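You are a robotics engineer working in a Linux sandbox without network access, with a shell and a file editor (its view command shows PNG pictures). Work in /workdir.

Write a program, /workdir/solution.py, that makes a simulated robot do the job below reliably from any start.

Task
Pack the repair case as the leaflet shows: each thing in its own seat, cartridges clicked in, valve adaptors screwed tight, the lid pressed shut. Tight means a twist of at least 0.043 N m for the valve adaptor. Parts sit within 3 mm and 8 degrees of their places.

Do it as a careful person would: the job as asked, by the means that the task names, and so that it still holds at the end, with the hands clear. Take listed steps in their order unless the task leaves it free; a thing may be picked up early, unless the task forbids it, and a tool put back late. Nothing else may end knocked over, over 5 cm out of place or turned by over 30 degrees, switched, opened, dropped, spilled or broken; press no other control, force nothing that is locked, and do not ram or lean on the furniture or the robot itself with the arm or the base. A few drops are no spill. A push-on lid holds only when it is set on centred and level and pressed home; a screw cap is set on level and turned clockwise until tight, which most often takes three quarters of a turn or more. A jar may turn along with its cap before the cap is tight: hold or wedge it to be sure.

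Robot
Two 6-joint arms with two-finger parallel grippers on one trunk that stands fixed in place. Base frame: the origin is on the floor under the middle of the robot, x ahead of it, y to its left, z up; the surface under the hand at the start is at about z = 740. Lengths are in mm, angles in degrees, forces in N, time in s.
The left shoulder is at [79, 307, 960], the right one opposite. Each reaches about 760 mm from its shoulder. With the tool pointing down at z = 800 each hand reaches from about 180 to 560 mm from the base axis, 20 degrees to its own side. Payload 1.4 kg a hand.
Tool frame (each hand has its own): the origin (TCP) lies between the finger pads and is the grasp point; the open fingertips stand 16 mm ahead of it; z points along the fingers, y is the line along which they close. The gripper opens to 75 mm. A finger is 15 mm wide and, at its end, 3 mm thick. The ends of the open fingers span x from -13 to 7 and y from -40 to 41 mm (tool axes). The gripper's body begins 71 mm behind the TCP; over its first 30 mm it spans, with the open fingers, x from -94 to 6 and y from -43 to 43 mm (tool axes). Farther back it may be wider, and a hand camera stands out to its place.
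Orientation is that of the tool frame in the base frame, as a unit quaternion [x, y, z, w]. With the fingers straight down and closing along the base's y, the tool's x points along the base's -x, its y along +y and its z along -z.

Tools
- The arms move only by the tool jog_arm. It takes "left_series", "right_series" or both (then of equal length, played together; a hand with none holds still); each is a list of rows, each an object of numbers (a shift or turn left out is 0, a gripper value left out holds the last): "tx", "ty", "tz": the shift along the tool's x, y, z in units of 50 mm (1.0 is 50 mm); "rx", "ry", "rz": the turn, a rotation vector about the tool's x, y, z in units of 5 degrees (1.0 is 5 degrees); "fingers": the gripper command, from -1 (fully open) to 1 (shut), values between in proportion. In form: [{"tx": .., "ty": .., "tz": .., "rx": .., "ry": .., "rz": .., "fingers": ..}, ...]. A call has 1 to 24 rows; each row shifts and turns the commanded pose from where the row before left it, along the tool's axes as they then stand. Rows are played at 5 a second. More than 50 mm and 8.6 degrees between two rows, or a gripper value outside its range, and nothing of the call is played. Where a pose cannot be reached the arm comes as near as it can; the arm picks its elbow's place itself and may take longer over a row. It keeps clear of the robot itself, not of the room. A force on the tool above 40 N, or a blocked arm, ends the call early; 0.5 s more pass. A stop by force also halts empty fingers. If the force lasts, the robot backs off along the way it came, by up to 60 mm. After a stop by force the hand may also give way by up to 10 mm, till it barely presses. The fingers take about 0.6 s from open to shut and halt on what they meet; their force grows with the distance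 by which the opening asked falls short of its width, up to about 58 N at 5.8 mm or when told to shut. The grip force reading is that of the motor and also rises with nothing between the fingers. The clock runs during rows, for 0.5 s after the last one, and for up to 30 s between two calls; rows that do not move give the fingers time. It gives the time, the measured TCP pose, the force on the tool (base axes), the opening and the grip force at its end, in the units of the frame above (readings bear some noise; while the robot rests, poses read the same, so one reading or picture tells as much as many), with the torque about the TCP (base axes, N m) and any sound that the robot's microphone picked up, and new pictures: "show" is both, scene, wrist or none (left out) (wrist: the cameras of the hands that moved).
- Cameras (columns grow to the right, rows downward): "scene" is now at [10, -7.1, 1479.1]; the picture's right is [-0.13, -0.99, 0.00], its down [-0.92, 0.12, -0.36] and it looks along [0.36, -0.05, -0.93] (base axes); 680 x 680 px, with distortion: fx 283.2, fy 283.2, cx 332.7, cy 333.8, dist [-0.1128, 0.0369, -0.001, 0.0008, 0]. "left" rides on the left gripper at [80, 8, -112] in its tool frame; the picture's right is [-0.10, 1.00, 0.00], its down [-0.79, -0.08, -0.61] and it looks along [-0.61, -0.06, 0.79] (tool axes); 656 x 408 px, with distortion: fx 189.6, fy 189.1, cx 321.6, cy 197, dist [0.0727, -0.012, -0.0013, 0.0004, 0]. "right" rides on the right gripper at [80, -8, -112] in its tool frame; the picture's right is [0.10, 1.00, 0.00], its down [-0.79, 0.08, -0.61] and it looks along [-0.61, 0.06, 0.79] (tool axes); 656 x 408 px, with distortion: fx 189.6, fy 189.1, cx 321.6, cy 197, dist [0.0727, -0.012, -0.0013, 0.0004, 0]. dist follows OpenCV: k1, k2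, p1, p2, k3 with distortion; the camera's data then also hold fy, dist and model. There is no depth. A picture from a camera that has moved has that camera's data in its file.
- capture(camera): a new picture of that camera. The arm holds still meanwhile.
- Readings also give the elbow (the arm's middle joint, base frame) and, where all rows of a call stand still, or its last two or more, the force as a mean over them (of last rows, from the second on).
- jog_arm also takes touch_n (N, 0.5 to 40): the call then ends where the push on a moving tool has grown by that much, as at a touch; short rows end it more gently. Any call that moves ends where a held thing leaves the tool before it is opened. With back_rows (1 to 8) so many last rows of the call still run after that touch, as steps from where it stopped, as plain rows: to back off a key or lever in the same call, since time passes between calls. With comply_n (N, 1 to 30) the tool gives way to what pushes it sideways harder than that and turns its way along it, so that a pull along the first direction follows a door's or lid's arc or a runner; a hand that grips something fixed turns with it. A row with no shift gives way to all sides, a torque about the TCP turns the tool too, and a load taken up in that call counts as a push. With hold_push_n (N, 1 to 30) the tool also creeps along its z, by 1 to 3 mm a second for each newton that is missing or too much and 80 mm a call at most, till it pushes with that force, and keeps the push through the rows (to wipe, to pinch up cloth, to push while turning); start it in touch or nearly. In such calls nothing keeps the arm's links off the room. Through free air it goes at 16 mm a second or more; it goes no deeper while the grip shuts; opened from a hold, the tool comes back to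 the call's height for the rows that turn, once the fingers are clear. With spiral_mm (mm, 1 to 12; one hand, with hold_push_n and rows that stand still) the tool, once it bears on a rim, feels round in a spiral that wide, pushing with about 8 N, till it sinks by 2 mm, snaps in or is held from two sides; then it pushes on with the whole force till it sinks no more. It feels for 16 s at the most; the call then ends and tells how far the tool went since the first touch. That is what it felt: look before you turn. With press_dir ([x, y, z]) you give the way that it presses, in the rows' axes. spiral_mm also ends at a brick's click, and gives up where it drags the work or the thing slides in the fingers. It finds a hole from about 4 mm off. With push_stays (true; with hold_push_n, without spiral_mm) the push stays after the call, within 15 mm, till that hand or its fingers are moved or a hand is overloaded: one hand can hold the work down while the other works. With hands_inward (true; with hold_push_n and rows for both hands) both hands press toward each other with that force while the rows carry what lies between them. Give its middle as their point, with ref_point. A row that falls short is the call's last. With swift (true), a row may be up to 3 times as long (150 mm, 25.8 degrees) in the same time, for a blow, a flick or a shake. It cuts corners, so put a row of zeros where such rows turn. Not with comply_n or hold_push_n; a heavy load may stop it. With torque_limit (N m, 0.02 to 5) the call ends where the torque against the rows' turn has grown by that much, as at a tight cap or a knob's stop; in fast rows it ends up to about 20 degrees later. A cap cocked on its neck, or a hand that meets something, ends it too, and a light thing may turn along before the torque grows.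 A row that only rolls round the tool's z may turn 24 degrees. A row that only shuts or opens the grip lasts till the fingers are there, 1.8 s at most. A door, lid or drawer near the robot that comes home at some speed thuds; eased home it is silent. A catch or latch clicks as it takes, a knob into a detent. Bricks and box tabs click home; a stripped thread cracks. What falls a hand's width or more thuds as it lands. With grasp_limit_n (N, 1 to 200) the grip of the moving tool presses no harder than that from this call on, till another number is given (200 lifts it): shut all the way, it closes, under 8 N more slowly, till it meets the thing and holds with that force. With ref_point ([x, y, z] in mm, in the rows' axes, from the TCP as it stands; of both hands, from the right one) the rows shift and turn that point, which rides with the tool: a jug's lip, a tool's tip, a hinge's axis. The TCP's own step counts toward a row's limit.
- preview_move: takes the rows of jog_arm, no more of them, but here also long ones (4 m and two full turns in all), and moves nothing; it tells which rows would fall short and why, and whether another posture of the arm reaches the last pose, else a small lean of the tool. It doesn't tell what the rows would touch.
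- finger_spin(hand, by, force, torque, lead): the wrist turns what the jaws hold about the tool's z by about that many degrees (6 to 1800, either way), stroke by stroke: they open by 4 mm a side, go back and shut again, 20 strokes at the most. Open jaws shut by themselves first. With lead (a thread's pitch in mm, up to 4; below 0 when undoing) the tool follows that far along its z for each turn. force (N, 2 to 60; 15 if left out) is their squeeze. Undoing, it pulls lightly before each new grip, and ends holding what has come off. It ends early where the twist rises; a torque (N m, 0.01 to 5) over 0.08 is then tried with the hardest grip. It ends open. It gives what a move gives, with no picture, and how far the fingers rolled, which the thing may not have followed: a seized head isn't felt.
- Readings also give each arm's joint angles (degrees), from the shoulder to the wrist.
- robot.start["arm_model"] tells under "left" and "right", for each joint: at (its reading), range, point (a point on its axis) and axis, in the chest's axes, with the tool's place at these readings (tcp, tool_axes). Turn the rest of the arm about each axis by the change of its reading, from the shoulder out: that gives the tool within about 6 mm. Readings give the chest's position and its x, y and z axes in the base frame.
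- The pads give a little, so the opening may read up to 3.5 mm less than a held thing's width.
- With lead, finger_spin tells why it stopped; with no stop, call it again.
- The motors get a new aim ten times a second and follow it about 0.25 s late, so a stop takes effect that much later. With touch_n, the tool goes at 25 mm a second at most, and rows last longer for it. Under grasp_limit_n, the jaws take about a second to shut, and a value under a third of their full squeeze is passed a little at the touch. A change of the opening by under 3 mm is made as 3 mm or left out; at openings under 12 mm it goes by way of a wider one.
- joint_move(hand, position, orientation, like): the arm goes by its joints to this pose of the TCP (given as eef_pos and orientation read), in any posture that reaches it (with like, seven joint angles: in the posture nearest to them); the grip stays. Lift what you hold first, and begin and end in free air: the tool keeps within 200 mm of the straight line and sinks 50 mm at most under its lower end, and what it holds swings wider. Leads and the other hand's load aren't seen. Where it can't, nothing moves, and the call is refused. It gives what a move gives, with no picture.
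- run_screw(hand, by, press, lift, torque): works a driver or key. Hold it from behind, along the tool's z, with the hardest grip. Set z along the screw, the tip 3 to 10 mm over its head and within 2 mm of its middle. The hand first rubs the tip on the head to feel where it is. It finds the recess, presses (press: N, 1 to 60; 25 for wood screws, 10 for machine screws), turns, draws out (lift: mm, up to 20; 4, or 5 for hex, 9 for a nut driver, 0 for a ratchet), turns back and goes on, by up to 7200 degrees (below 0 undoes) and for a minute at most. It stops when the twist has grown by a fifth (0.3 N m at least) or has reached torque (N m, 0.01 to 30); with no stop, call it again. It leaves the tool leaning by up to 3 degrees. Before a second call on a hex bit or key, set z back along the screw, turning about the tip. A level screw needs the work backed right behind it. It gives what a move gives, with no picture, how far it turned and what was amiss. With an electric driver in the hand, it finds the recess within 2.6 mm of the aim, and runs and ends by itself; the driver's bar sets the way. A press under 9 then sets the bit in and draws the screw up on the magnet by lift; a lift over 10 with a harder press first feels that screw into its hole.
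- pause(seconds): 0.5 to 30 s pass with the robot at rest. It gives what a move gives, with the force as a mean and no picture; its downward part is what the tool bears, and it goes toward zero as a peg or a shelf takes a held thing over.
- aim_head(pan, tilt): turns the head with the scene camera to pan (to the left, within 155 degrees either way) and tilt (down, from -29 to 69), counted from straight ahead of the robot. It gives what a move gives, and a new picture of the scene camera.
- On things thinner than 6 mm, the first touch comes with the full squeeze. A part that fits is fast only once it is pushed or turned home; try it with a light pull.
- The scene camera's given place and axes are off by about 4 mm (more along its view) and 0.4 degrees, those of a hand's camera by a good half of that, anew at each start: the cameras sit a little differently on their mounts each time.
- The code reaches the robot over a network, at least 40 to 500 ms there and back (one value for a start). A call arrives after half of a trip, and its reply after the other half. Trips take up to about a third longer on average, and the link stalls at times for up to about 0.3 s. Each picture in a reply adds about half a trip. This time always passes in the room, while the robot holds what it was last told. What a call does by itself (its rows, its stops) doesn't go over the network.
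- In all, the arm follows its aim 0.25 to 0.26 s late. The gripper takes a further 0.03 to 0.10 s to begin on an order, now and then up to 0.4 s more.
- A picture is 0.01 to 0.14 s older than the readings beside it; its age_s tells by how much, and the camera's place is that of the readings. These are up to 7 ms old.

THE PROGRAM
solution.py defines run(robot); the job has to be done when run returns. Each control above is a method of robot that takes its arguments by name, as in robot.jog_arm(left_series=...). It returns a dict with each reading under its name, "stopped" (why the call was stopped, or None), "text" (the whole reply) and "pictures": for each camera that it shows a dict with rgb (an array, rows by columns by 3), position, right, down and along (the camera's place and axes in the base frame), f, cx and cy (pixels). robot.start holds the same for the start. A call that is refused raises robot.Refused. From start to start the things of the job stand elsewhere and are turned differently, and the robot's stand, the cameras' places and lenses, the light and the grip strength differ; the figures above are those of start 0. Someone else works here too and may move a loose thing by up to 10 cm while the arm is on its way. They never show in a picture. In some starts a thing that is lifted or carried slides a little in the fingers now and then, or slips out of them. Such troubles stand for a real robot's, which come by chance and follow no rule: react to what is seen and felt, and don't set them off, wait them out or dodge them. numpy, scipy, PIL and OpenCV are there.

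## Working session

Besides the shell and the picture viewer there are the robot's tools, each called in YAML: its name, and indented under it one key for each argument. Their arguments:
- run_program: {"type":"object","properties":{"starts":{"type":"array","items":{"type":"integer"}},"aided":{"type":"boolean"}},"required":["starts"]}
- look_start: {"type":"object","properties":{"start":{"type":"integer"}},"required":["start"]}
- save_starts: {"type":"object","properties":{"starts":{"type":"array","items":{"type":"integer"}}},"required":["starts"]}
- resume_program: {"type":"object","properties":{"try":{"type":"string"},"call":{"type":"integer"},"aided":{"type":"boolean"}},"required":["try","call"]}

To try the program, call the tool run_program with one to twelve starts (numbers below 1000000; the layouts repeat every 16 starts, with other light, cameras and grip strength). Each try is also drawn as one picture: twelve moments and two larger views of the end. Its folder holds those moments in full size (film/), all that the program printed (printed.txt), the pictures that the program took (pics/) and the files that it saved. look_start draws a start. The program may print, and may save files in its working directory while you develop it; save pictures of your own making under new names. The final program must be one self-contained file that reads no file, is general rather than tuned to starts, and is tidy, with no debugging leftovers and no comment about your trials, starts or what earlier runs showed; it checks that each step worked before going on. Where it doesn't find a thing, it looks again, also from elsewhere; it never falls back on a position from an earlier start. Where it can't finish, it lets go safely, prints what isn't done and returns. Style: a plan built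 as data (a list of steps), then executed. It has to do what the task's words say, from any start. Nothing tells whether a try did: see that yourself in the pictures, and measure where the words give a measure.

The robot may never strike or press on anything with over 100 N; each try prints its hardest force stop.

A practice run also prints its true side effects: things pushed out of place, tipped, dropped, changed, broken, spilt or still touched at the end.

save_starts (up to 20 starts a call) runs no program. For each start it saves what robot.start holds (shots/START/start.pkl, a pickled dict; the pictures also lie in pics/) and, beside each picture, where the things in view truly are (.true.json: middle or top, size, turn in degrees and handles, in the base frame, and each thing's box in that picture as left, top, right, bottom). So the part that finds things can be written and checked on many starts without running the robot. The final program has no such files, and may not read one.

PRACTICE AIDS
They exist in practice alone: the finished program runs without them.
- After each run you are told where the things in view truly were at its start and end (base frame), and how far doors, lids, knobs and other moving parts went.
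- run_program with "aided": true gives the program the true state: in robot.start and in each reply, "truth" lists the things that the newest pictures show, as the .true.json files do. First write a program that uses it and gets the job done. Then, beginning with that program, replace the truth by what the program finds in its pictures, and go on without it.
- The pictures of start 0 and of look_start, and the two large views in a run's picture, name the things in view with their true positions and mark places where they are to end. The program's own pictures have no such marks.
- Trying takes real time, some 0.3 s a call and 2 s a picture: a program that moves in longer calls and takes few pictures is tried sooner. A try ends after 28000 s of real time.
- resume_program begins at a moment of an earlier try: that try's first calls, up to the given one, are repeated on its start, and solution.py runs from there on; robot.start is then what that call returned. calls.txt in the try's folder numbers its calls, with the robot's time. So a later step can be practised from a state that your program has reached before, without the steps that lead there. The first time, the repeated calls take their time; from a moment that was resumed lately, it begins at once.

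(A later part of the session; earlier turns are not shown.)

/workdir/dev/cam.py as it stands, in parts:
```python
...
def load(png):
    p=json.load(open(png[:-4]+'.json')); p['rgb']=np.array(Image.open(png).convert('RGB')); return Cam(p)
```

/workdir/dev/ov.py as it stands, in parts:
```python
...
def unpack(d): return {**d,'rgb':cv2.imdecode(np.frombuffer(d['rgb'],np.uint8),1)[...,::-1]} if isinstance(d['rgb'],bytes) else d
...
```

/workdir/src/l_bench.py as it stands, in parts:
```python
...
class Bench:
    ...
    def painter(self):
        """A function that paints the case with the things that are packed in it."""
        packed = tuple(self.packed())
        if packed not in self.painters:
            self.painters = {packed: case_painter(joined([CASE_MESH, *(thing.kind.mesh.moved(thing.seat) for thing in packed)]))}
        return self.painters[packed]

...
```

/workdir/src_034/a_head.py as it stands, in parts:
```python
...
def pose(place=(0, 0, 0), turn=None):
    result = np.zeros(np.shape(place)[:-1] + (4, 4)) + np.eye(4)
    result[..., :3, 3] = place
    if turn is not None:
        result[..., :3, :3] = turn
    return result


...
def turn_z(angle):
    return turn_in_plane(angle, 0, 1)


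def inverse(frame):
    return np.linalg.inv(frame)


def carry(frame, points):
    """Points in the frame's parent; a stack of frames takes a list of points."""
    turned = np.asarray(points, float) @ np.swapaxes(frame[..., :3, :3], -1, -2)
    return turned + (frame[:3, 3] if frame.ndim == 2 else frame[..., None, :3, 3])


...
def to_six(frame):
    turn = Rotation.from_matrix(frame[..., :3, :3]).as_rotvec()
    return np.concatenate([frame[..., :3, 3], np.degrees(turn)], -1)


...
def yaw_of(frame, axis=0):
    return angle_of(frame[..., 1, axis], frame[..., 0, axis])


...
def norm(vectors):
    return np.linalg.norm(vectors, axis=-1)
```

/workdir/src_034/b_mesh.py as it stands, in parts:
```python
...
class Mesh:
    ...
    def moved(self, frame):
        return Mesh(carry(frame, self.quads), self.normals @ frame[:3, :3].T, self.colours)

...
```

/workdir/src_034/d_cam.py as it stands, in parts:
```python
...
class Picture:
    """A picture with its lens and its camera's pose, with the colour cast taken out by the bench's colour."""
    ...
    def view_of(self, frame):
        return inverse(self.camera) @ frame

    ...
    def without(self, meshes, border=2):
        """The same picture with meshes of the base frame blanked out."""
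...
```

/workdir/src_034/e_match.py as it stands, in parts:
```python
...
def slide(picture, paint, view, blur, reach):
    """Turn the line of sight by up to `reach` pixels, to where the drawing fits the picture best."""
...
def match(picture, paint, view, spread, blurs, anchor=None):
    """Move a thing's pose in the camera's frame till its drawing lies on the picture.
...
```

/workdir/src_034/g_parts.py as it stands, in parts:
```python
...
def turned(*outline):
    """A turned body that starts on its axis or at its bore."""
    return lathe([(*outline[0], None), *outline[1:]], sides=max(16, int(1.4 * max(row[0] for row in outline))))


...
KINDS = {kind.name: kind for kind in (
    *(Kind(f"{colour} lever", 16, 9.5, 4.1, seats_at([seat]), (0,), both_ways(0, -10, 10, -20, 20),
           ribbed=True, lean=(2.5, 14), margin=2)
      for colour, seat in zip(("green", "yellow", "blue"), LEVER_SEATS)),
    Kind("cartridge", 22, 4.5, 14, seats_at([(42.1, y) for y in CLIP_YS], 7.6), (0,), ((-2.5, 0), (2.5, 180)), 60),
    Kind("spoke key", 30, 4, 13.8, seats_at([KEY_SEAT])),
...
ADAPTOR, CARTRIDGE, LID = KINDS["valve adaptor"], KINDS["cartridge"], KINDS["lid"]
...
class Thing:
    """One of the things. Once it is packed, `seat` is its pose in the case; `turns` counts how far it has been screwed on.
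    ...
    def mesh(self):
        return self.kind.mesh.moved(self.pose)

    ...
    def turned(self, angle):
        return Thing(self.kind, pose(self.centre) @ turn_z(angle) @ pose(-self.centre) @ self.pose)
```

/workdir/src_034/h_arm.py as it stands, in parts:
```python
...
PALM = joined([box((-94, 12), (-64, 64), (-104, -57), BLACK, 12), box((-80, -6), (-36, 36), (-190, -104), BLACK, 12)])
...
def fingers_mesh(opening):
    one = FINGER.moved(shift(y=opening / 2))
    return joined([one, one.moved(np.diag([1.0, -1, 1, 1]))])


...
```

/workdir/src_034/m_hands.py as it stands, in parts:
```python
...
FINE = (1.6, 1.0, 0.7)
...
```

```bash
cd /workdir && sed -n 258,372p src/m_hands.py; cat src/n_plan.py
```

```text
            if kind.ribbed:
                width = 8.0
                arm.open_to(12.5)
                arm.touch_down(PINCH, 2.5)
                arm.correct(shift(z=np.clip(LEVER_TOP - arm.tip_height, -3, 3)))
        elif norm((carry(arm.tool, PINCH) - carry(tool, PINCH))[:2]) > 2.5:
            arm.sink(PINCH, -10)
            arm.trim(PINCH, carry(tool, PINCH), yaw_of(tool, 1), aside=1.5)
            arm.touch_down(PINCH, arm.tip_height - kind.ledge)
        arm.shut(kind.grip)
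        self.hold(arm, thing, width)
        if finely:
            self.sight_load(arm)
        return True

    def pick_out(self, arm, thing, tool):
        """Look closely at a thing that lies loose in the case, and pinch it as low as its neighbours allow."""
        bench, kind, grasp = self.bench, thing.kind, inverse(thing.pose) @ tool
        width = float(kind.width_for(grasp))
        arm.open_to(width + 12)
        self.travel(arm, shift(z=HOVER) @ tool)
        picture = self.sight_case(arm)
        found, score = measured(picture, kind.mesh, thing.pose, [8, 8, 3, 0.05, 0.05, 0.01 if thing.round else 12], (2.5, *FINE),
                                reach=12, backdrop=bench.backdrop(picture))
        mark("thing", side=arm.side, kind=kind.name, guess=thing.pose, found=found, score=score, camera=picture.camera, tool=arm.tool)
        thing.pose, thing.astray = found if score > 0.35 else thing.pose, False
        tool = skimming(thing.pose @ grasp, width + 12, bench.terrain(thing))
        self.close_on_case(arm, inverse(bench.case) @ tool, width + 12, kind.grip)
        bench.disproved += [thing] * bool(score < 0.35)
        self.hold(arm, thing, width)

    def hold(self, arm, thing, width):
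        """Note that the fingers have drawn a thing to their middle and squared it, and lift it."""
        kind, heading, pinch = thing.kind, yaw_of(arm.tool, 1), carry(arm.tool, PINCH)
        mark("shut", opening=arm.opening, off=(inverse(thing.pose) @ arm.tool @ pose(PINCH))[:2, 3], tips=arm.tip_height)
        if not 0.4 * width < arm.opening < width + 3:
            arm.open_to(kind.width + 20)
            raise Trouble(f"the fingers missed the {kind.name}")
        if kind.spins != ROUND or lean_of(thing.pose) > 45:
            heading -= wrapped(heading - yaw_of(thing.pose, 1), 90)
        squaring = cv2.Rodrigues(np.cross(turn_z(heading)[:3, 0], arm.tool[:3, 1]))[0]
        squared = pose(pinch, squaring) @ pose(-pinch) @ thing.pose
        aside = carry(inverse(arm.tool) @ squared, kind.centre)[1]
        arm.load, thing.seat = Load(thing, inverse(squared) @ arm.tool @ shift(y=aside), arm.opening, thing.pose), None
        self.check(arm, arm.sink(PINCH, -9) and arm.lift(23))

    def let_go(self, arm, more=8.0):
        thing = arm.load.thing
        thing.pose = arm.load.pose(arm.tool) if thing.seat is None else self.bench.case @ thing.seat
        arm.open_to(arm.opening + more)
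        arm.load = None
        arm.lift(HOVER, 2.5)
        return thing

    def set_down(self, arm, tool, rest):
        """Stand the held thing on the bench, from a tool pose that leaves it resting as given."""
        load, thing = arm.load, arm.load.thing
        held = np.vstack([carry(inverse(load.grasp), thing.kind.outline), finger_spots(arm.opening)])
        tool = shift(z=-lowest(tool, held)) @ tool
        self.travel(arm, arm.raised(tool, 18))
        arm.touch_down(load.foot, lowest(arm.tool, held))
        self.check(arm)
        arm.correct(shift(z=-lowest(arm.tool, held)))
        self.let_go(arm, 18)
        lying = lean_of(rest) > 45
        turn = wrapped(yaw_of(thing.pose, 2 * lying) - yaw_of(rest, 2 * lying)) * (lying or thing.kind.spins != ROUND)
        centre = carry(rest, thing.kind.centre)
        thing.pose = shift(*thing.centre[:2]) @ turn_z(turn) @ shift(*-centre[:2]) @ rest

    def gaps(self, arm):
        """How high the corners of the held thing's underside are over the rim of its seat."""
        kind = arm.load.thing.kind
        return carry(arm.load.pose(arm.tool), kind.underside)[:, 2] - BENCH_Z - kind.seats[0][2, 3] - kind.rim

    def still_held(self, arm, picture, leeway):
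        """Whether the held thing sits in the fingers as it was measured. The lid sags in them, so its handle is measured anew."""
        load = arm.load
        mark("held", side=arm.side, kind=load.thing.kind.name, found=load.pose(arm.tool), camera=picture.camera, case=self.bench.case, likeness=load.imprint.likeness(picture))
        if load.thing.kind is not LID:
            return load.imprint.fits(picture, leeway)
        guess = arm.tool @ inverse(load.measured_grasp)
        found, score = measured(picture, LID.mesh, guess, [3, 0.05, 3.5, 0.02, 0.02, 0.02], (2.5, *FINE), guess[:3, :3])
        mark("lid", score=score * 100, change=to_six(inverse(guess) @ found)[[0, 2, 4]])
        load.grasp = inverse(found) @ arm.tool
        return score > 0.6

    def line_up(self, arm, entry):
        """Bring the held thing to where the shoulder alone takes it to a pose in the case. Tells whether it has stayed
        in the fingers as it was."""
        load, kind = arm.load, arm.load.thing.kind
        for _ in range(8):
            if not (self.still_held(arm, self.sight_case(arm), int(kind.margin > 0)) or load.confirmed):
                return False
            target = self.bench.case @ entry
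            heading = None if kind.spins == ROUND else yaw_of(target @ load.grasp, 1)
            change = arm.change_to(load.foot, target[:3, 3], heading)
            landing = inverse(target) @ load.pose(arm.tool_at(arm.joints + change))
            uneven = np.abs(landing[2, :2]) @ kind.size[:2] > (10 if kind is LID else 2.5) or lean_of(landing) > 3
            over = (load.pose(arm.tool) - target)[2, 3]
            rough = uneven or self.gaps(arm).min() < 1.5 or not 0 < over < 20 or np.abs(change[3:5]).max() > 2.5
            mark("over", gap=self.gaps(arm).min(), change=change * [1, 1, 1, 4.2, 2.9, 1], lean=lean_of(landing), rough=rough)
            if rough:
                self.check(arm, arm.glide(arm.raised(target @ load.grasp, 10), 2.5))
            elif arm.trim(load.foot, target[:3, 3], heading, max(0.4, kind.margin / 3)) < 1.2 + 0.65 * kind.margin:
                return True
        raise Trouble(f"the {kind.name} cannot be brought over its seat")

    def way_in(self, arm, seat):
        """The seat, turned as suits the arm best, and the corner of it that a long thing enters first."""
        load, kind, terrain = arm.load, arm.load.thing.kind, self.bench.terrain(arm.load.thing)
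        place, spins = self.bench.case @ seat, turn_z(np.array(kind.spins))
        cost = seat_costs(arm, kind, place, load.grasp, terrain, leeway=2.5)
        if kind is ADAPTOR:
            cost -= np.minimum(stroke_steps(arm, place @ spins @ load.grasp, terrain), 10) / 2
        if np.isinf(cost).all():
# ---------------------------------------------------------------- the job

ATTEMPTS = 6
PRESSES = (12, 20, 27, 33, 38)
MISHAPS = (Trouble, ArithmeticError, LookupError, ValueError, cv2.error)


class Packer:
    """The steps of the job, each of which may be begun again after a trouble."""

    def __init__(self, robot):
        self.hands = Hands(robot)
        self.bench, self.arms = self.hands.bench, self.hands.arms
        self.shunned, self.last_grasp, self.misjudged = [], None, []

    def look_round(self):
        picture = self.hands.head_picture()
        self.bench.survey(picture)
        doubtful = self.bench.update(picture)
        self.hands.calibrate()
        self.hands.seek(doubtful)

    def bring_case_near(self):
        bench, goal = self.bench, place_for_case(self.bench)
        spots = CASE_SPOTS * [1.05, 1.08, 1]
        way = np.vstack([carry(between(bench.case, goal, share), spots) for share in np.linspace(0.2, 1, 5)])
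        mark("goal", change=to_six(inverse(bench.case) @ goal)[[0, 1, 5]], place=goal[:2, 3])
        for _ in range(4):
            if norm(to_six(inverse(bench.case) @ goal) * [1, 1, 1, 1, 1, 2.5]) < 18:
                return
            self.clear(way, None, goal)
            self.hands.drag_case(*plan_drag(self.arms, bench, goal))
        raise Trouble("the case does not come near")

    def clear(self, points, spared, case):
        """Move the things aside that are in the way of some points."""
        for _ in range(12):
            things = [thing for thing in self.bench.in_the_way(points) if thing is not spared]
            if not things:
                return
            moves = [(self.plan(thing, case @ thing.kind.seats[0], kept_free=points), thing) for thing in things]
            move, thing = min(moves, key=lambda each: each[0].cost if each[0] else np.inf)
            if move is None:
                self.draw_near(thing, spared)
            else:
                self.make(move, thing)
        raise Trouble("things stay in the way")

    def plan(self, thing, place, kept_free=(), terrain=None):
        """A thing's next move toward a place, or aside if some points are to be kept free."""
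        bench = self.bench
        terrain = terrain or bench.terrain(thing)
        seating = seating_costs(self.arms, thing.kind, place, Terrain(bench.fixtures, []) if len(kept_free) else terrain)
        seating = np.minimum(seating, 40) if len(kept_free) else seating
        rests = bench.free_rests(thing, terrain, place[:3, 3], kept_free)
        return plan_move(self.arms, thing, place, seating, terrain, rests, self.shunned, aside=len(kept_free) > 0 or thing.astray)

    def make(self, move, thing):
        """Make a move. Tells whether the thing is now held, ready for its seat."""
        mark("plan", kind=thing.kind.name, cost=move.cost, side=move.arm.side, direct=move.leave is None, tilt=lean_of(move.take @ DOWN))
        self.last_grasp = move.arm, move.take
        if thing.astray:
            self.hands.pick_out(move.arm, thing, move.take)
            self.hands.set_down(move.arm, move.leave, move.rest)
            self.hands.take_stock()
        elif not self.hands.take(move.arm, thing, move.take, finely=move.leave is None):
            self.shunned += [self.last_grasp] * (thing in self.misjudged)
            self.misjudged.append(thing)
        elif move.leave is not None:
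            self.hands.set_down(move.arm, move.leave, move.rest)
        return move.arm.load is not None

    def draw_near(self, thing, spared=None):
        """Slide a thing that no hand can take toward where one can. Others are moved for it, unless it makes way itself."""
        pulls = [pull for pull in (plan_pull(arm, self.bench, thing, np.inf if spared else 4.5) for arm in self.arms) if pull]
        if not pulls:
            if spared is None:
                self.bench.disprove(thing)
            raise Trouble(f"the {thing.kind.name} is out of reach")
        pull = min(pulls, key=lambda each: each.cost)
        mark("pull", kind=thing.kind.name, cost=pull.cost, side=pull.arm.side, tilt=lean_of(pull.tool @ DOWN), way=pull.way[:2], elbow=pull.arm.solve(pull.tool)[2])
        self.clear(pull.sweep(thing), thing, self.bench.case)
        if self.hands.draw_in(pull, thing):
            self.hands.take_stock()

    def make_way(self, thing, place):
        """Deal with what keeps a thing from its seat: the case's place, its neighbours or its own place."""
        bench = self.bench
        bare = bench.terrain(*bench.loose())
        if np.isinf(seating_costs(self.arms, thing.kind, place, bare)).all():
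            return self.bring_case_near()
        move = self.plan(thing, place, terrain=bare)
        points = carry(move.take, np.vstack([BODY_SPOTS, finger_spots(thing.kind.width + 12)])) if move else ()
        if move and any(other is not thing for other in bench.in_the_way(points)):
            return self.clear(points, thing, bench.case)
        return self.draw_near(thing)

    def fetch(self, kind, seat):
        """Get a thing of a kind into a hand, held as its seat asks. Returns the arm."""
        bench = self.bench
        for _ in range(12):
            if not bench.loose(kind):
                raise Trouble(f"the {kind.name} does not show")
            moves = [(self.plan(thing, bench.case @ seat), thing) for thing in bench.loose(kind)]
            move, thing = min(moves, key=lambda each: each[0].cost if each[0] else 1000 + reaches(each[1].centre).min())
            if move is None:
                self.make_way(thing, bench.case @ seat)
            elif self.make(move, thing):
                return move.arm
        raise Trouble(f"the {kind.name} does not come to hand")

    def packed(self, kind, seat):
        return next((thing for thing in self.bench.packed() if thing.kind is kind and norm((thing.seat - seat)[:2, 3]) < 1), None)

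    def lay(self, name, number, presses=()):
        kind = KINDS[name]
        if not self.packed(kind, kind.seats[number]):
            arm = self.fetch(kind, kind.seats[number])
            self.hands.insert(arm, kind.seats[number], presses)
            thing = self.hands.let_go(arm)
            if not presses:
                self.hands.check_packed(arm, thing)

    def click_in(self, name, number):
        self.lay(name, number, PRESSES)

    def screw_on(self, name, number):
        kind, seat = KINDS[name], KINDS[name].seats[number]
        if not self.packed(kind, seat):
            self.hands.insert(self.fetch(kind, seat), seat)
        self.hands.screw_tight(self.packed(kind, seat))

    def stand_clear(self):
        self.hands.head_picture()

    def put_by(self, arm):
        """Set the held thing down where that is easiest: where it lay, or on a free place."""
        load, kind, terrain = arm.load, arm.load.thing.kind, self.bench.terrain(arm.load.thing)
        rests = np.array([load.origin, *self.bench.free_rests(load.thing, terrain, load.origin[:3, 3])])
        tools = rests[:, None] @ turn_z(np.array(kind.spins)) @ load.grasp
        cost = rated(arm, grounded(tools, kind.width, kind.ledge), kind.width_for(load.grasp) + 12, terrain, 1)[0]
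        rest, spin = np.unravel_index((cost + norm((rests - load.origin)[:, None, :2, 3]) / 100).argmin(), cost.shape)
        self.hands.set_down(arm, tools[rest, spin], rests[rest])

    def let_go_safely(self):
        """Set down what a hand holds, and open the hands."""
        for arm in self.arms:
            load = arm.load
            if load and load.thing.seat is None and arm.opening > 0.6 * load.opening:
                try:
                    self.put_by(arm)
                except MISHAPS as trouble:
                    print(f"While setting down the {load.thing.kind.name}: {trouble}")
            arm.load = None
            if not arm.parked:
                self.hands.draw_back(arm)

    def recover(self, step):
        """Free the hands, and see anew where things are."""
        self.shunned += [self.last_grasp] * bool(self.last_grasp)
        self.let_go_safely()
        for arm in self.arms:
            arm.local_frames.clear()
        if step.action is not Packer.look_round:
            self.hands.take_stock()

    def carry_out(self, step):
        """Do a step, beginning again after each trouble. Tells whether it got done."""
        self.shunned, self.last_grasp, self.misjudged = [], None, []
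        mark("begin", kind=step.text)
        for attempt in range(ATTEMPTS):
            try:
                if attempt:
                    self.recover(step)
                step.action(self, *step.arguments)
                return True
            except MISHAPS as trouble:
                mark("trouble", why=str(trouble))
                print(f"{step.text}: {trouble}")
        return False

    def give_up(self, steps):
        """Leave things safe, with the hands clear, and tell which steps are not done."""
        try:
            self.let_go_safely()
            self.stand_clear()
        except MISHAPS as trouble:
            print(f"While standing clear: {trouble}")
        print("Not done: " + ", ".join(step.text for step in steps))


@dataclass
class Step:
    text: str
    action: object
    arguments: tuple = ()


def steps_for(verb, action, *names):
    """One step for each seat of the named kinds."""
    return [Step(f"{verb} {name}" + f" {number + 1}" * (len(KINDS[name].seats) > 1), action, (name, number))
            for name in names for number in range(len(KINDS[name].seats))]


PLAN = [
    Step("look round", Packer.look_round),
    Step("bring the case near", Packer.bring_case_near),
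    *steps_for("lay in", Packer.lay, "green lever", "yellow lever", "blue lever"),
    *steps_for("click in", Packer.click_in, "cartridge"),
    *steps_for("lay in", Packer.lay, "spoke key", "patch tin", "rim tape", "brake pad"),
    *steps_for("screw on", Packer.screw_on, "valve adaptor"),
    *steps_for("stand in", Packer.lay, "lamp cell", "inflator head", "chalk", "glue pot"),
    *steps_for("press on", Packer.click_in, "lid"),
    Step("stand clear", Packer.stand_clear),
]


def run(robot):
    packer = Packer(robot)
    for number, step in enumerate(PLAN):
        if not packer.carry_out(step):
            packer.give_up(PLAN[number:])
            return
    print("The case is packed and shut.")
```

View /workdir/runs/034_start46/film.png

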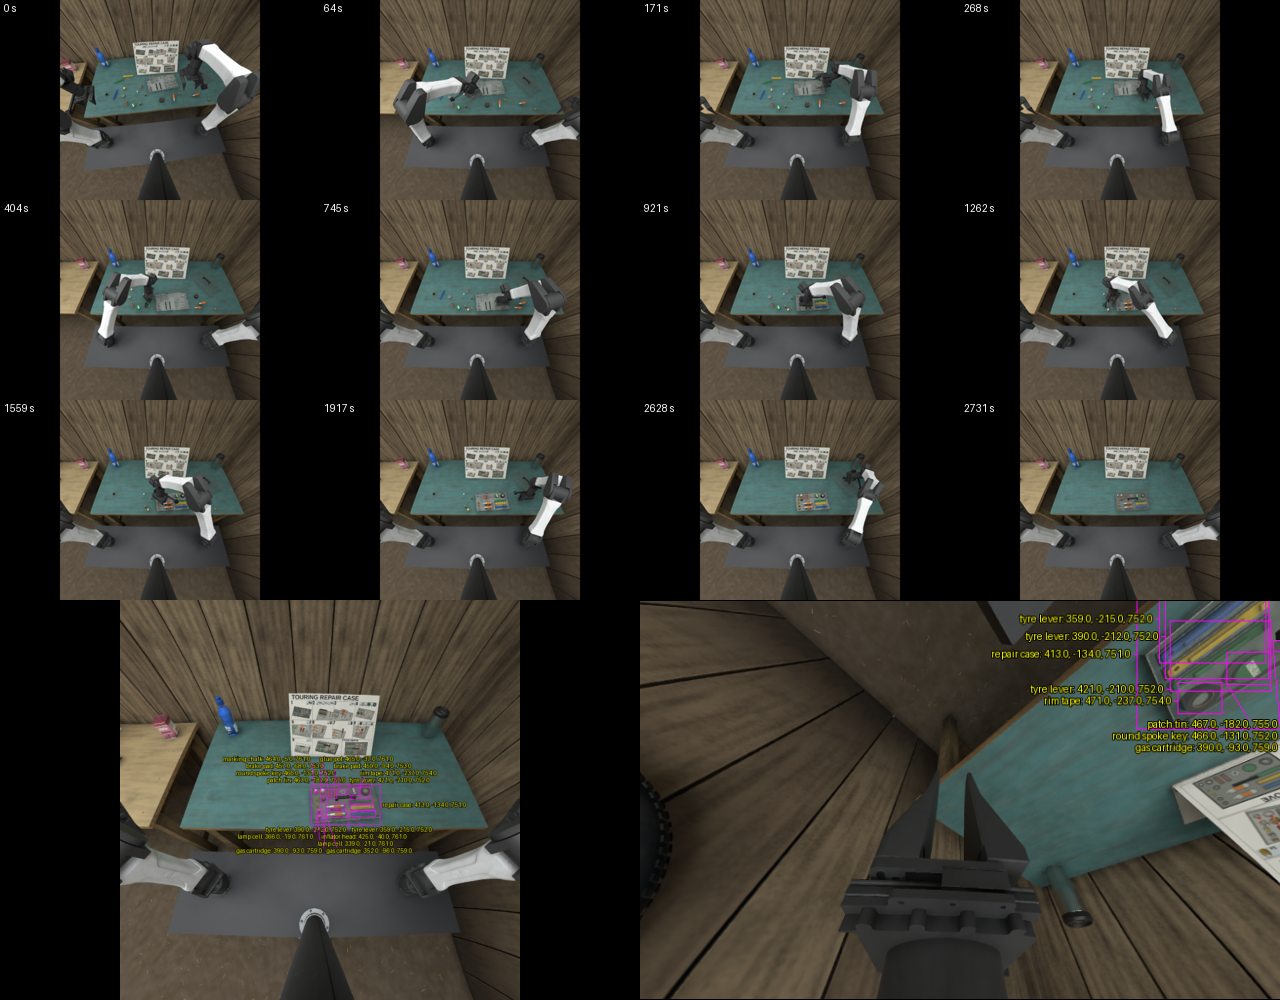

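View /workdir/runs/034_start48/film.png

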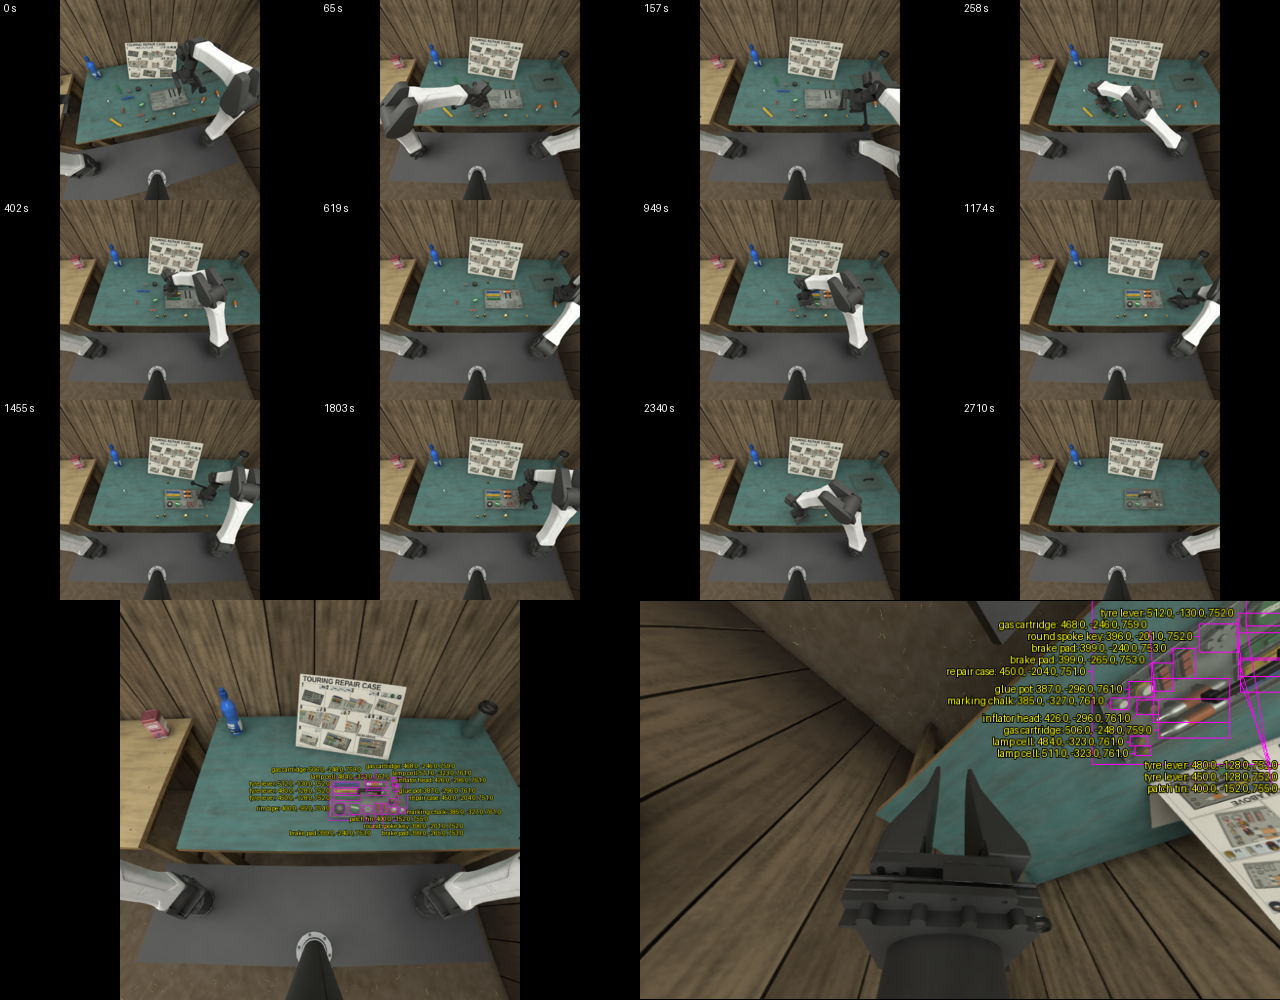

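View /workdir/runs/034_start49/film.png

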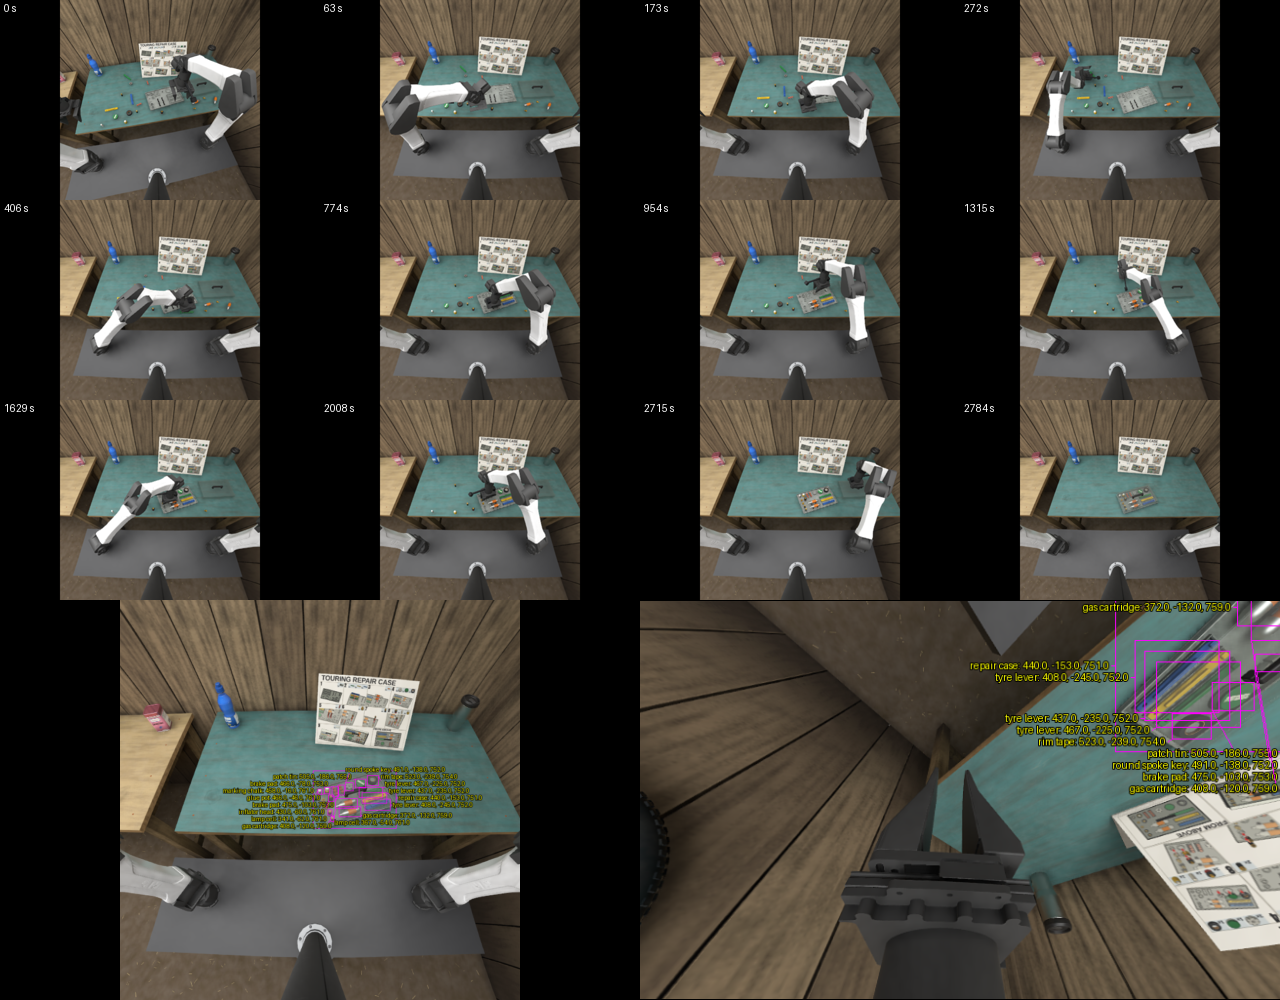

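```bash
cd /workdir/dev && ls -la /tmp/fs.pkl; cat fs.py; grep -n "LID\b" ../src/g_parts.py ../src/g_search.py ../src/l_bench.py | head -40; sed -n 1,200p ../src/g_parts.py | grep -n -A22 "def lid_mesh\|def lid"
```

```text
-rw-r--r-- 1 agent agent 45179804 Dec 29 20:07 /tmp/fs.pkl
# first sightings with a slanting camera: collect
from ov import *
import glob
np.set_printoptions(precision=0,suppress=True,linewidth=220)
OUT=[]
for d in sorted(sum((glob.glob('../runs/'+p+'*') for p in ('027','028','029','030','031','032','033')),[])):
    try: log,notes=load_run(d)
    except Exception: continue
    for k,(t,i,m) in enumerate(notes):
        if t=='thing' and 'scores' in m:
            prev=[n[0] for n in notes[:k] if n[0] not in('find',)][-1]
            if prev not in('plan',): continue
            sl=slant_of(m['tool']); nxt=[n[0] for n in notes[k+1:k+4] if n[0]!='find'][0]
            side=m['side']; r=log[i][2]
            w=m['kind'].split()[-1]
            tr=[x for x in r.get('truth',[]) if w in x['name']]
            OUT.append(dict(d=d,i=i,m=m,sl=sl,nxt=nxt,pic=r['pictures'][side],op=r[side+'_width'],tr=tr))
pickle.dump(OUT,open('/tmp/fs.pkl','wb'))
for lo,hi in((0,45),(45,60),(60,70),(70,100)):
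    S=[o for o in OUT if lo<=o['sl']<hi]; print(lo,hi,len(S),sum(o['nxt']!='touch' for o in S))
for o in OUT:
    if o['sl']>60 and (o['nxt']!='touch' or o['m']['kind']=='lid' or o['m']['score']<.6):
        m=o['m']; print(o['d'][-11:],o['i'],m['kind'],'%.0f'%o['sl'],o['nxt'],m['scores'],to_six(inverse(m['guess'])@m['found'])[[0,1,2,5]])
../src/g_parts.py:128:ADAPTOR, CARTRIDGE, LID = KINDS["valve adaptor"], KINDS["cartridge"], KINDS["lid"]
```

```bash
cd /workdir && cat src/g_search.py
```

```text
# ---------------------------------------------------------------- finding things in a picture

STRANGE = 1.35
LIKELY, SURE = 0.68, 0.88
COARSE = 4


def contrast(rgb):
    """How colours differ from the bench's, with hue counting more than brightness."""
    return (np.sqrt(np.maximum(rgb, 0), dtype=np.float32) - np.sqrt(BENCH_COLOUR)) @ (TONES * np.float32([[1], [2], [2]])).T


def evened(picture):
    """The contrast of a picture against the bench, with uneven light taken out."""
    rgb = cv2.GaussianBlur(picture.rgb, (0, 0), 0.5)
    hue = norm(contrast(rgb * BENCH_COLOUR.sum() / (rgb.sum(2, keepdims=True) + 1)))
    bare = (hue < 1.4) & (rgb[..., 1] > 45)
    for sigma in (40, 14, 9):
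        ground = smoothed(rgb, (bare & ~picture.hidden).astype(np.float32) + 1e-4 * (hue < 1.4), sigma)
        result = contrast(rgb * BENCH_COLOUR / np.maximum(ground, 0.4 * BENCH_COLOUR))
        bare = grown((norm(result) > 1.5).astype(np.uint8), 1) == 0
    return result


def unshaded(image, places):
    """A contrast image without the shadow that runs along the robot's deck."""
    strips = np.where(np.abs(places[..., 1]) < 440, places[..., 0] // 3, -1)
    for strip in range(40, 72):
        values = image[strips == strip]
        if len(values) > 30 and norm(np.median(values[:, 1:], axis=0)) < 1.2:
            image[strips == strip] -= np.median(values, axis=0)
    return image


def from_above(picture, image, z=BENCH_Z):
    """An image as a coarse map of the bench, and which of the map's places are within the picture."""
    rows, columns = np.mgrid[:MAP_SHAPE[0]:COARSE, :MAP_SHAPE[1]:COARSE]
    places = np.stack([columns + MAP_CORNER[0], rows + MAP_CORNER[1], np.full(rows.shape, z)], -1)
    return sample(image, picture.pixels(carry(inverse(picture.camera), places))), picture.frames(places)


def find_case(picture, paint):
    """The pose of the case: of the grey oblongs with bench round them, the one that its drawing fits best."""
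    colours, shown = from_above(picture, picture.rgb, BENCH_Z + FLOOR)
    hue = (colours[..., 1:].mean(2) - colours[..., 0]) / (colours.mean(2) + 10)
    grey = np.where(shown, np.clip(1 - np.abs(hue) / 0.13, -1, 1) * np.clip(colours.mean(2) / 90, 0, 1), 0).astype(np.float32)
    grey[shown & (colours.min(2) > 170)] = -0.3
    around = np.mgrid[:1, -184:185:COARSE, -184:185:COARSE][::-1, 0].transpose(1, 2, 0)
    candidates = []
    for yaw in range(0, 180, 4):
        outside = (np.abs(carry(turn_z(-yaw), around)[..., :2]) - CASE_HALF).max(2)
        fit = cv2.filter2D(grey, -1, ((outside < 0) - 2.0 * (outside > 4) * (outside < 24)).astype(np.float32))
        _, best, _, place = cv2.minMaxLoc(fit)
        candidates.append((best, yaw, MAP_CORNER + np.multiply(place, COARSE)))
    _, yaw, place = max(candidates, key=lambda candidate: candidate[0])
    found = max((match(picture, paint, picture.view_of(shift(*place, BENCH_Z) @ turn_z(yaw + flip)),
                       [15, 15, 0.1, 0.05, 0.05, 6], (2.5, 1.6, 1.0, 0.7)) for flip in (0, 180)), key=lambda each: each.score)
    return picture.camera @ found.view if found.score > 0.5 else None


def filled(picture, mesh):
    """The share of a mesh's drawing where the picture does not have the bench's hue in place of the mesh's own."""
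    def teal(rgb):
        return np.clip((rgb[..., 1] - rgb[..., 0]) / (rgb[..., 1] + 10) / 0.23, 0, 1)

    drawing = draw(picture, mesh.moved(inverse(picture.camera)))
    if drawing is None:
        return 0.5
    cover = drawing.cover * ~picture.hidden[drawing.window]
    bare = np.maximum(teal(picture.rgb[drawing.window]) - teal(drawing.colour), 0)
    return 1 - ((cover * bare).sum() + 2) / (cover.sum() + 4)


def looks_of(kind):
    """The ways a kind may look: steel shines or not, and the tin's label points anywhere."""
    if kind.name == "patch tin":
        label = box((-17, 17), (-5, 5), (17, 19), (205, 210, 195))
        return [joined([kind.mesh, label.moved(turn_z(yaw))]) for yaw in range(0, 180, 30)]
    return [kind.mesh.polished(gain) for gain in {"spoke key": (0.7, 1, 1.45), "cartridge": (0.7, 1.2)}.get(kind.name, (1,))]


@dataclass
class Find:
    """A guess at what a patch of a picture shows: how much of its contrast that explains, and how alike the two are."""
    thing: Thing
    look: Mesh
    gain: float = 0.0
    likeness: float = 0.0


class Search:
    """Explains the patches of a picture that differ from the bench by things, the plainest first."""
    ground, level = BENCH_COLOUR, BENCH_Z

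    def __init__(self, picture, known, beyond=False):
        places = picture.at_height(picture.grid(), BENCH_Z)[:, :2].reshape(picture.height, picture.width, 2)
        self.picture, self.contrast = picture.without(known, 1), unshaded(evened(picture), places)
        deck = picture.without([DECK.moved(shift(-6))]).hidden & ~picture.hidden
        strange, shown = from_above(picture, norm(self.contrast) * ~self.picture.hidden + 9 * deck)
        strange = ((strange > STRANGE) | ~shown).astype(np.uint8)
        lumps, cores = (cv2.morphologyEx(strange, cv2.MORPH_OPEN, disc(radius)) for radius in (3, 10))
        labels = cv2.connectedComponents(lumps)[1]
        self.bulky = grown((np.isin(labels, labels[cores > 0]) * lumps), 1) > 0
        labels = cv2.connectedComponents(np.uint8(~self.bulky), connectivity=4)[1]
        self.top = (labels == np.bincount(labels[~self.bulky], minlength=1).argmax()) & ~(self.bulky | beyond)
        whole_top = cv2.morphologyEx(np.uint8(self.top), cv2.MORPH_CLOSE, disc(16)) & ~(beyond | (cores > 0))
        self.on_top = sample(np.pad(whole_top, 1).astype(np.float32), (places - MAP_CORNER) / COARSE + 1) > 0.5

    def patches(self):
        """The pixels of each patch that is not explained yet."""
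        strong = (norm(self.contrast) > STRANGE) & self.on_top & ~self.picture.hidden
        count, labels, boxes, _ = cv2.connectedComponentsWithStats(grown(strong.astype(np.uint8), 1))
        for label in range(1, count):
            left, top, width, height = boxes[label, :4]
            window = np.s_[top:top + height, left:left + width]
            pixels = np.argwhere((labels[window] == label) & strong[window])[:, ::-1] + [left, top]
            if len(pixels) > 7:
                yield pixels

    def fit(self, thing, look, reach):
        """Draw a thing, and slide the drawing by up to `reach` pixels to where it explains most."""
        picture = self.picture
        drawing = draw(picture, look.moved(picture.view_of(thing.pose)), 3, 2)
        if drawing is None or drawing.cover.sum() < 4:
            return Find(thing, look)
        want = contrast(cv2.GaussianBlur(drawing.colour + (1 - drawing.cover[..., None]) * self.ground, (0, 0), 0.9))
        want -= contrast(self.ground)
        rows, columns = (np.arange(span.start - reach, span.stop + reach) for span in drawing.window)
        inside = ((rows >= 0) & (rows < picture.height))[:, None] & (columns >= 0) & (columns < picture.width)
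        area = np.ix_(np.clip(rows, 0, picture.height - 1), np.clip(columns, 0, picture.width - 1))
        visible = ~picture.hidden[area] & inside
        real, weight = self.contrast[area] * visible[..., None], (visible & self.on_top[area]).astype(np.float32)
        overlap = cv2.matchTemplate(real * weight[..., None], want, cv2.TM_CCORR)
        energy = cv2.matchTemplate(weight, (want ** 2).sum(2), cv2.TM_CCORR)
        energy = np.maximum(energy, 0.6 * (want ** 2).sum())
        scale = np.clip(overlap / energy, 0.7, 1.2)
        _, gain, _, (column, row) = cv2.minMaxLoc(scale * (2 * overlap - scale * energy))
        window = np.s_[row:row + want.shape[0], column:column + want.shape[1]]
        near = (real * (0.4 + 0.6 * weight[..., None]))[window][grown(drawing.cover, 2) > 0]
        likeness = overlap[row, column] / math.sqrt(energy[row, column] * (near ** 2).sum() + 1e-6)
        pixel = picture.pixels(carry(inverse(picture.camera), thing.centre)) + [column - reach, row - reach]
        moved = pose(picture.at_height(pixel, thing.centre[2])[0] - thing.centre) @ thing.pose
        return Find(Thing(thing.kind, moved), look, gain, likeness)

    def best_fit(self, kind, pixels):
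        """The way a kind has to lie to explain a patch best."""
        def best(thing, turns, looks, reach):
            fits = (self.fit(thing.turned(turn), look, reach) for turn in turns for look in looks)
            return max(fits, key=lambda find: find.gain)

        finds = []
        for rest in kind.rests():
            centre = carry(rest, kind.centre)
            thing = Thing(kind, pose(self.picture.at_height(np.median(pixels, 0), self.level + centre[2])[0] - centre) @ rest)
            headings = thing.headings(15 if kind.size[0] > 60 else 30)
            find = best(thing, headings, looks_of(kind), 2 + int(np.ptp(pixels, axis=0).max() / 2))
            for turns in [(0,)] if thing.round else [(0, -7, 7, 180), (0, -3, 3)]:
                find = best(find.thing, turns, [find.look], 3)
            finds.append(find)
        return max(finds, key=lambda find: find.gain)

    def pass_over(self, things):
        """Blank out known things where they show, which may be a little off where they are thought."""
        shown = [self.fit(thing, thing.kind.mesh, 10).thing for thing in things if self.picture.frames(thing.centre, -20)]
        self.picture = self.picture.without([thing.mesh for thing in shown], 4)
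        return self

    def right_way_round(self, thing):
        """A long thing as it is or end for end, whichever fits the picture better."""
        return max(thing, thing.turned(180), key=lambda way: measured(
            self.picture, way.kind.mesh, way.pose, [4, 4, 0.1, 0.05, 0.05, 4], (1.6, 1.0, 0.7))[1])

    def things(self, wanted, middle=(0, 0), radius=np.inf):
        """Find as many as show of a list of kinds, at the patches that come within a radius of a place."""
        wanted, fits, found = list(wanted), {}, []
        while True:
            choices = []
            for pixels, kind in itertools.product(self.patches(), dict.fromkeys(wanted)):
                key = pixels.tobytes(), kind
                places = self.picture.at_height(pixels[::1 + len(pixels) // 100], BENCH_Z + 8)[:, :2]
                if key not in fits and norm(places - middle[:2]).min() < radius:
                    if 0.3 * kind.span < np.ptp(places, axis=0).max() < 300:
                        fits[key] = self.best_fit(kind, pixels)
                if key in fits and fits[key].likeness > LIKELY:
                    choices.append(((fits[key].likeness > SURE, fits[key].gain * fits[key].likeness ** 2), key))
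            if not choices:
                return found
            find = fits.pop(max(choices, key=lambda choice: choice[0])[1])
            mark("find", kind=find.thing.kind.name, likeness=find.likeness, place=find.thing.centre)
            find.thing = self.right_way_round(find.thing) if len(find.thing.kind.spins) == 1 else find.thing
            found.append(find)
            wanted.remove(find.thing.kind)
            self.picture = self.picture.without([find.thing.mesh])
            fits = {key: other for key, other in fits.items() if norm(other.thing.centre - find.thing.centre) > 70}


class CaseSearch(Search):
    """Explains what differs in the case from a backdrop that shows it with the packed things."""
    ground, level = np.float32(CASE_GREY), BENCH_Z + 10

    def __init__(self, picture, backdrop, case):
        places = carry(inverse(case), picture.at_height(picture.grid(), self.level))[:, :2]
        self.picture, self.on_top = picture, (np.abs(places) < np.add(CASE_HALF, 12)).all(1).reshape(picture.hidden.shape)
        weight = np.float32(self.on_top & ~picture.hidden)
        light = (smoothed(picture.rgb, weight, 30).sum(2) + 1) / (smoothed(backdrop, weight, 30).sum(2) + 1)
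        self.contrast = contrast(picture.rgb / light[..., None]) - contrast(cv2.GaussianBlur(backdrop, (0, 0), 0.8))

    def stray(self, kind):
        """The likeliest way for a thing to lie loose in the case."""
        pixels = np.argwhere(self.on_top)[:, ::-1]
        tiles = np.unique(pixels // 70, axis=0, return_inverse=True)[1].ravel()
        finds = (self.best_fit(kind, pixels[tiles == tile]) for tile in np.unique(tiles))
        find = max(finds, key=lambda find: find.gain * find.likeness ** 2)
        find.thing.astray = True
        return find
```

```bash
cd /workdir/dev && cat > fs3.py <<'E'
from ov import *
import time
np.set_printoptions(precision=0,suppress=True,linewidth=220)
OUT=pickle.load(open('/tmp/fs.pkl','rb')); rng=np.random.default_rng(0)
def meas(picture, mesh, guess, spread, blurs, reach, keep):
    corners = mesh.corners()
    middle = pose(carry(guess, (corners.min(0) + corners.max(0)) / 2))
    paint = painter(mesh.moved(inverse(middle) @ guess))
    anchor = picture.view_of(middle)
    start = slide(picture, paint, anchor, blurs[0], reach)
    if keep: start=pose(start[:3,3],anchor[:3,:3])
    if keep==2:
        s2=slide(picture, paint, start, blurs[0], 12); start=pose(s2[:3,3],anchor[:3,:3])
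    found = match(picture, paint, start, spread, blurs, anchor)
    return picture.camera @ found.view @ inverse(middle) @ guess, found.score
def levelled(P,kind,f,g):
    c=carry(f,kind.centre); eye=P.camera[:3,3]; h=carry(g,kind.centre)[2]
    p=eye+(c-eye)*(h-eye[2])/(c[2]-eye[2])
    return pose(p-carry(g,kind.centre))@g
def slid(P,kind,g,blur,reach):
    corners = kind.mesh.corners()
    middle = pose(carry(g, (corners.min(0) + corners.max(0)) / 2))
    paint = painter(kind.mesh.moved(inverse(middle) @ g))
    v=P.camera@slide(P,paint,P.view_of(middle),blur,reach); eye=P.camera[:3,3]
    c=v[:3,3]; p=eye+(c-eye)*(middle[2,3]-eye[2])/(c[2]-eye[2])
    return pose(p-middle[:3,3])@g
S=[o for o in OUT if o['nxt']=='touch' and o['m']['kind']=='lid']
res={}
for o in S[int(sys.argv[1])::2]:
    m=o['m']; P=Picture(unpack(o['pic'])); P.camera=m['camera']; P=P.without([PALM.moved(m['tool']),fingers_mesh(o['op']).moved(m['tool'])],1)
    kind=KINDS[m['kind']]; t=Thing(kind,m['found'])
    for a in (0,90,180,270,45,225):
        g=pose(turn_z(yaw_of(m['tool'])+a)[:3,0]*16+[0,0,rng.normal()*3])@t.turned(0 if t.round else rng.normal()*3).pose
        sp=[15,15,8,.05,.05,.01 if t.round else 12]; B=(2.5,*FINE)
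        r={}
        r[0]=meas(P,kind.mesh,g,sp,B,40,0)
        r[1]=max(r[0],meas(P,kind.mesh,levelled(P,kind,r[0][0],g),sp,B,12,0),key=lambda e:e[1])
        r[2]=meas(P,kind.mesh,g,sp,(6,4)+B,40,0)
        g2=slid(P,kind,g,2.5,40)
        r[3]=meas(P,kind.mesh,g2,sp,B,12,0)
        g3=slid(P,kind,slid(P,kind,g,5,40),3.5,20)
        r[4]=meas(P,kind.mesh,g3,sp,(4,)+B,8,0)
        r[5]=meas(P,kind.mesh,g,sp,(8,6,4)+B,0.0 or 1,0)
        r[6]=max(r[0],r[2],key=lambda e:e[1])
        r[7]=max(r[0],r[4],key=lambda e:e[1])
        for k,(f,s) in r.items():
            e=to_six(inverse(m['found'])@f); c=carry(f,kind.centre)-t.centre
            key=('lid' if kind is LID else 'long' if kind.size[0]>35 and not t.round else 'small',o['sl']>60)
            res.setdefault(key,[[] for _ in r])[k].append(s>m['score']-0.1 and norm(c)<12 and norm(e[3:])<5)
for k,v in sorted(res.items()): print(k,len(v[0]),np.sum(v,1))
E
(time python3 fs3.py 0) > /tmp/a0 2>&1 & (time python3 fs3.py 1) > /tmp/a1 2>&1; wait; cat /tmp/a0 /tmp/a1; grep -n -B2 -A14 '"lid"' ../src/g_parts.py | head -70
```

```text
('lid', np.False_) 114 [ 65  74  98  67  92 106 100  97]
('lid', np.True_) 18 [ 9 13 13 10 13 15 13 14]

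real	1m56.036s
user	1m51.125s
sys	0m2.707s
('lid', np.False_) 102 [48 55 83 52 76 87 84 77]
('lid', np.True_) 30 [17 19 18 15 19 21 21 22]

real	1m57.568s
user	1m53.717s
sys	0m1.687s
48-        "valve adaptor": turned((0, 6), (3, 6, soot), (3, 0, (60, 45, 15)), (7.1, 0, dull_brass), (7.1, 11, (160, 128, 50)),
49-                                (3.4, 11, (160, 128, 50)), (3.4, 20, (160, 128, 50)), (0, 20, brass)),
50:        "lid": joined([box((-45.4, 45.4), (-7, 7), (15.7, 22.4), BLACK),
51-                       *(box(xs, (-6.6, 6.6), (0, 15.7), BLACK)
52-                         for xs in ((-45.4, -34.7), (34.7, 45.4)))]).moved(shift(z=LID_TOP)),
53-        "green lever": lever_mesh((45, 112, 62)),
54-        "yellow lever": lever_mesh((180, 140, 40)),
55-        "blue lever": lever_mesh((55, 85, 155)),
56-    }
57-
58-
59-@dataclass(eq=False)
60-class Kind:
61-    """A sort of thing. Its frame has the origin in the middle of its underside and x along its length.
62-
63-    The fingertips end `tips` over its underside, and it sinks by `rim` into its seat. `spins` are the turns
64-    that leave it the same, and `holds` the places along it, each with a turn, where the fingers may take it. A long
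--
123-    Kind("chalk", 12, 12, 9, seats_at([CHALK_SEAT]), grip=30, topples=True),
124-    Kind("glue pot", 20, 10, 7, seats_at([GLUE_SEAT]), grip=30, topples=True),
125:    Kind("lid", 14, LID_TOP + 0.5, WALL_TOP - FLOOR, seats_at([(0, 0)]), (0, 180), grip=60,
126-         ledge=LID_TOP, weight=2.2, lean=(2.2, 7), margin=4.5, clear=(LID_SHELL,)),
127-)}
128:ADAPTOR, CARTRIDGE, LID = KINDS["valve adaptor"], KINDS["cartridge"], KINDS["lid"]
129-NECK = CARTRIDGE.mesh.only(CARTRIDGE.mesh.quads[..., 0].min(1) > 33)
130-
131-
132-@dataclass(eq=False)
133-class Thing:
134-    """One of the things. Once it is packed, `seat` is its pose in the case; `turns` counts how far it has been screwed on.
135-    It is `astray` when it lies loose in the case."""
136-    kind: Kind
137-    pose: np.ndarray
138-    seat: np.ndarray = None
139-    turns: float = 0.0
140-    astray: bool = False
141-
142-    @property
```

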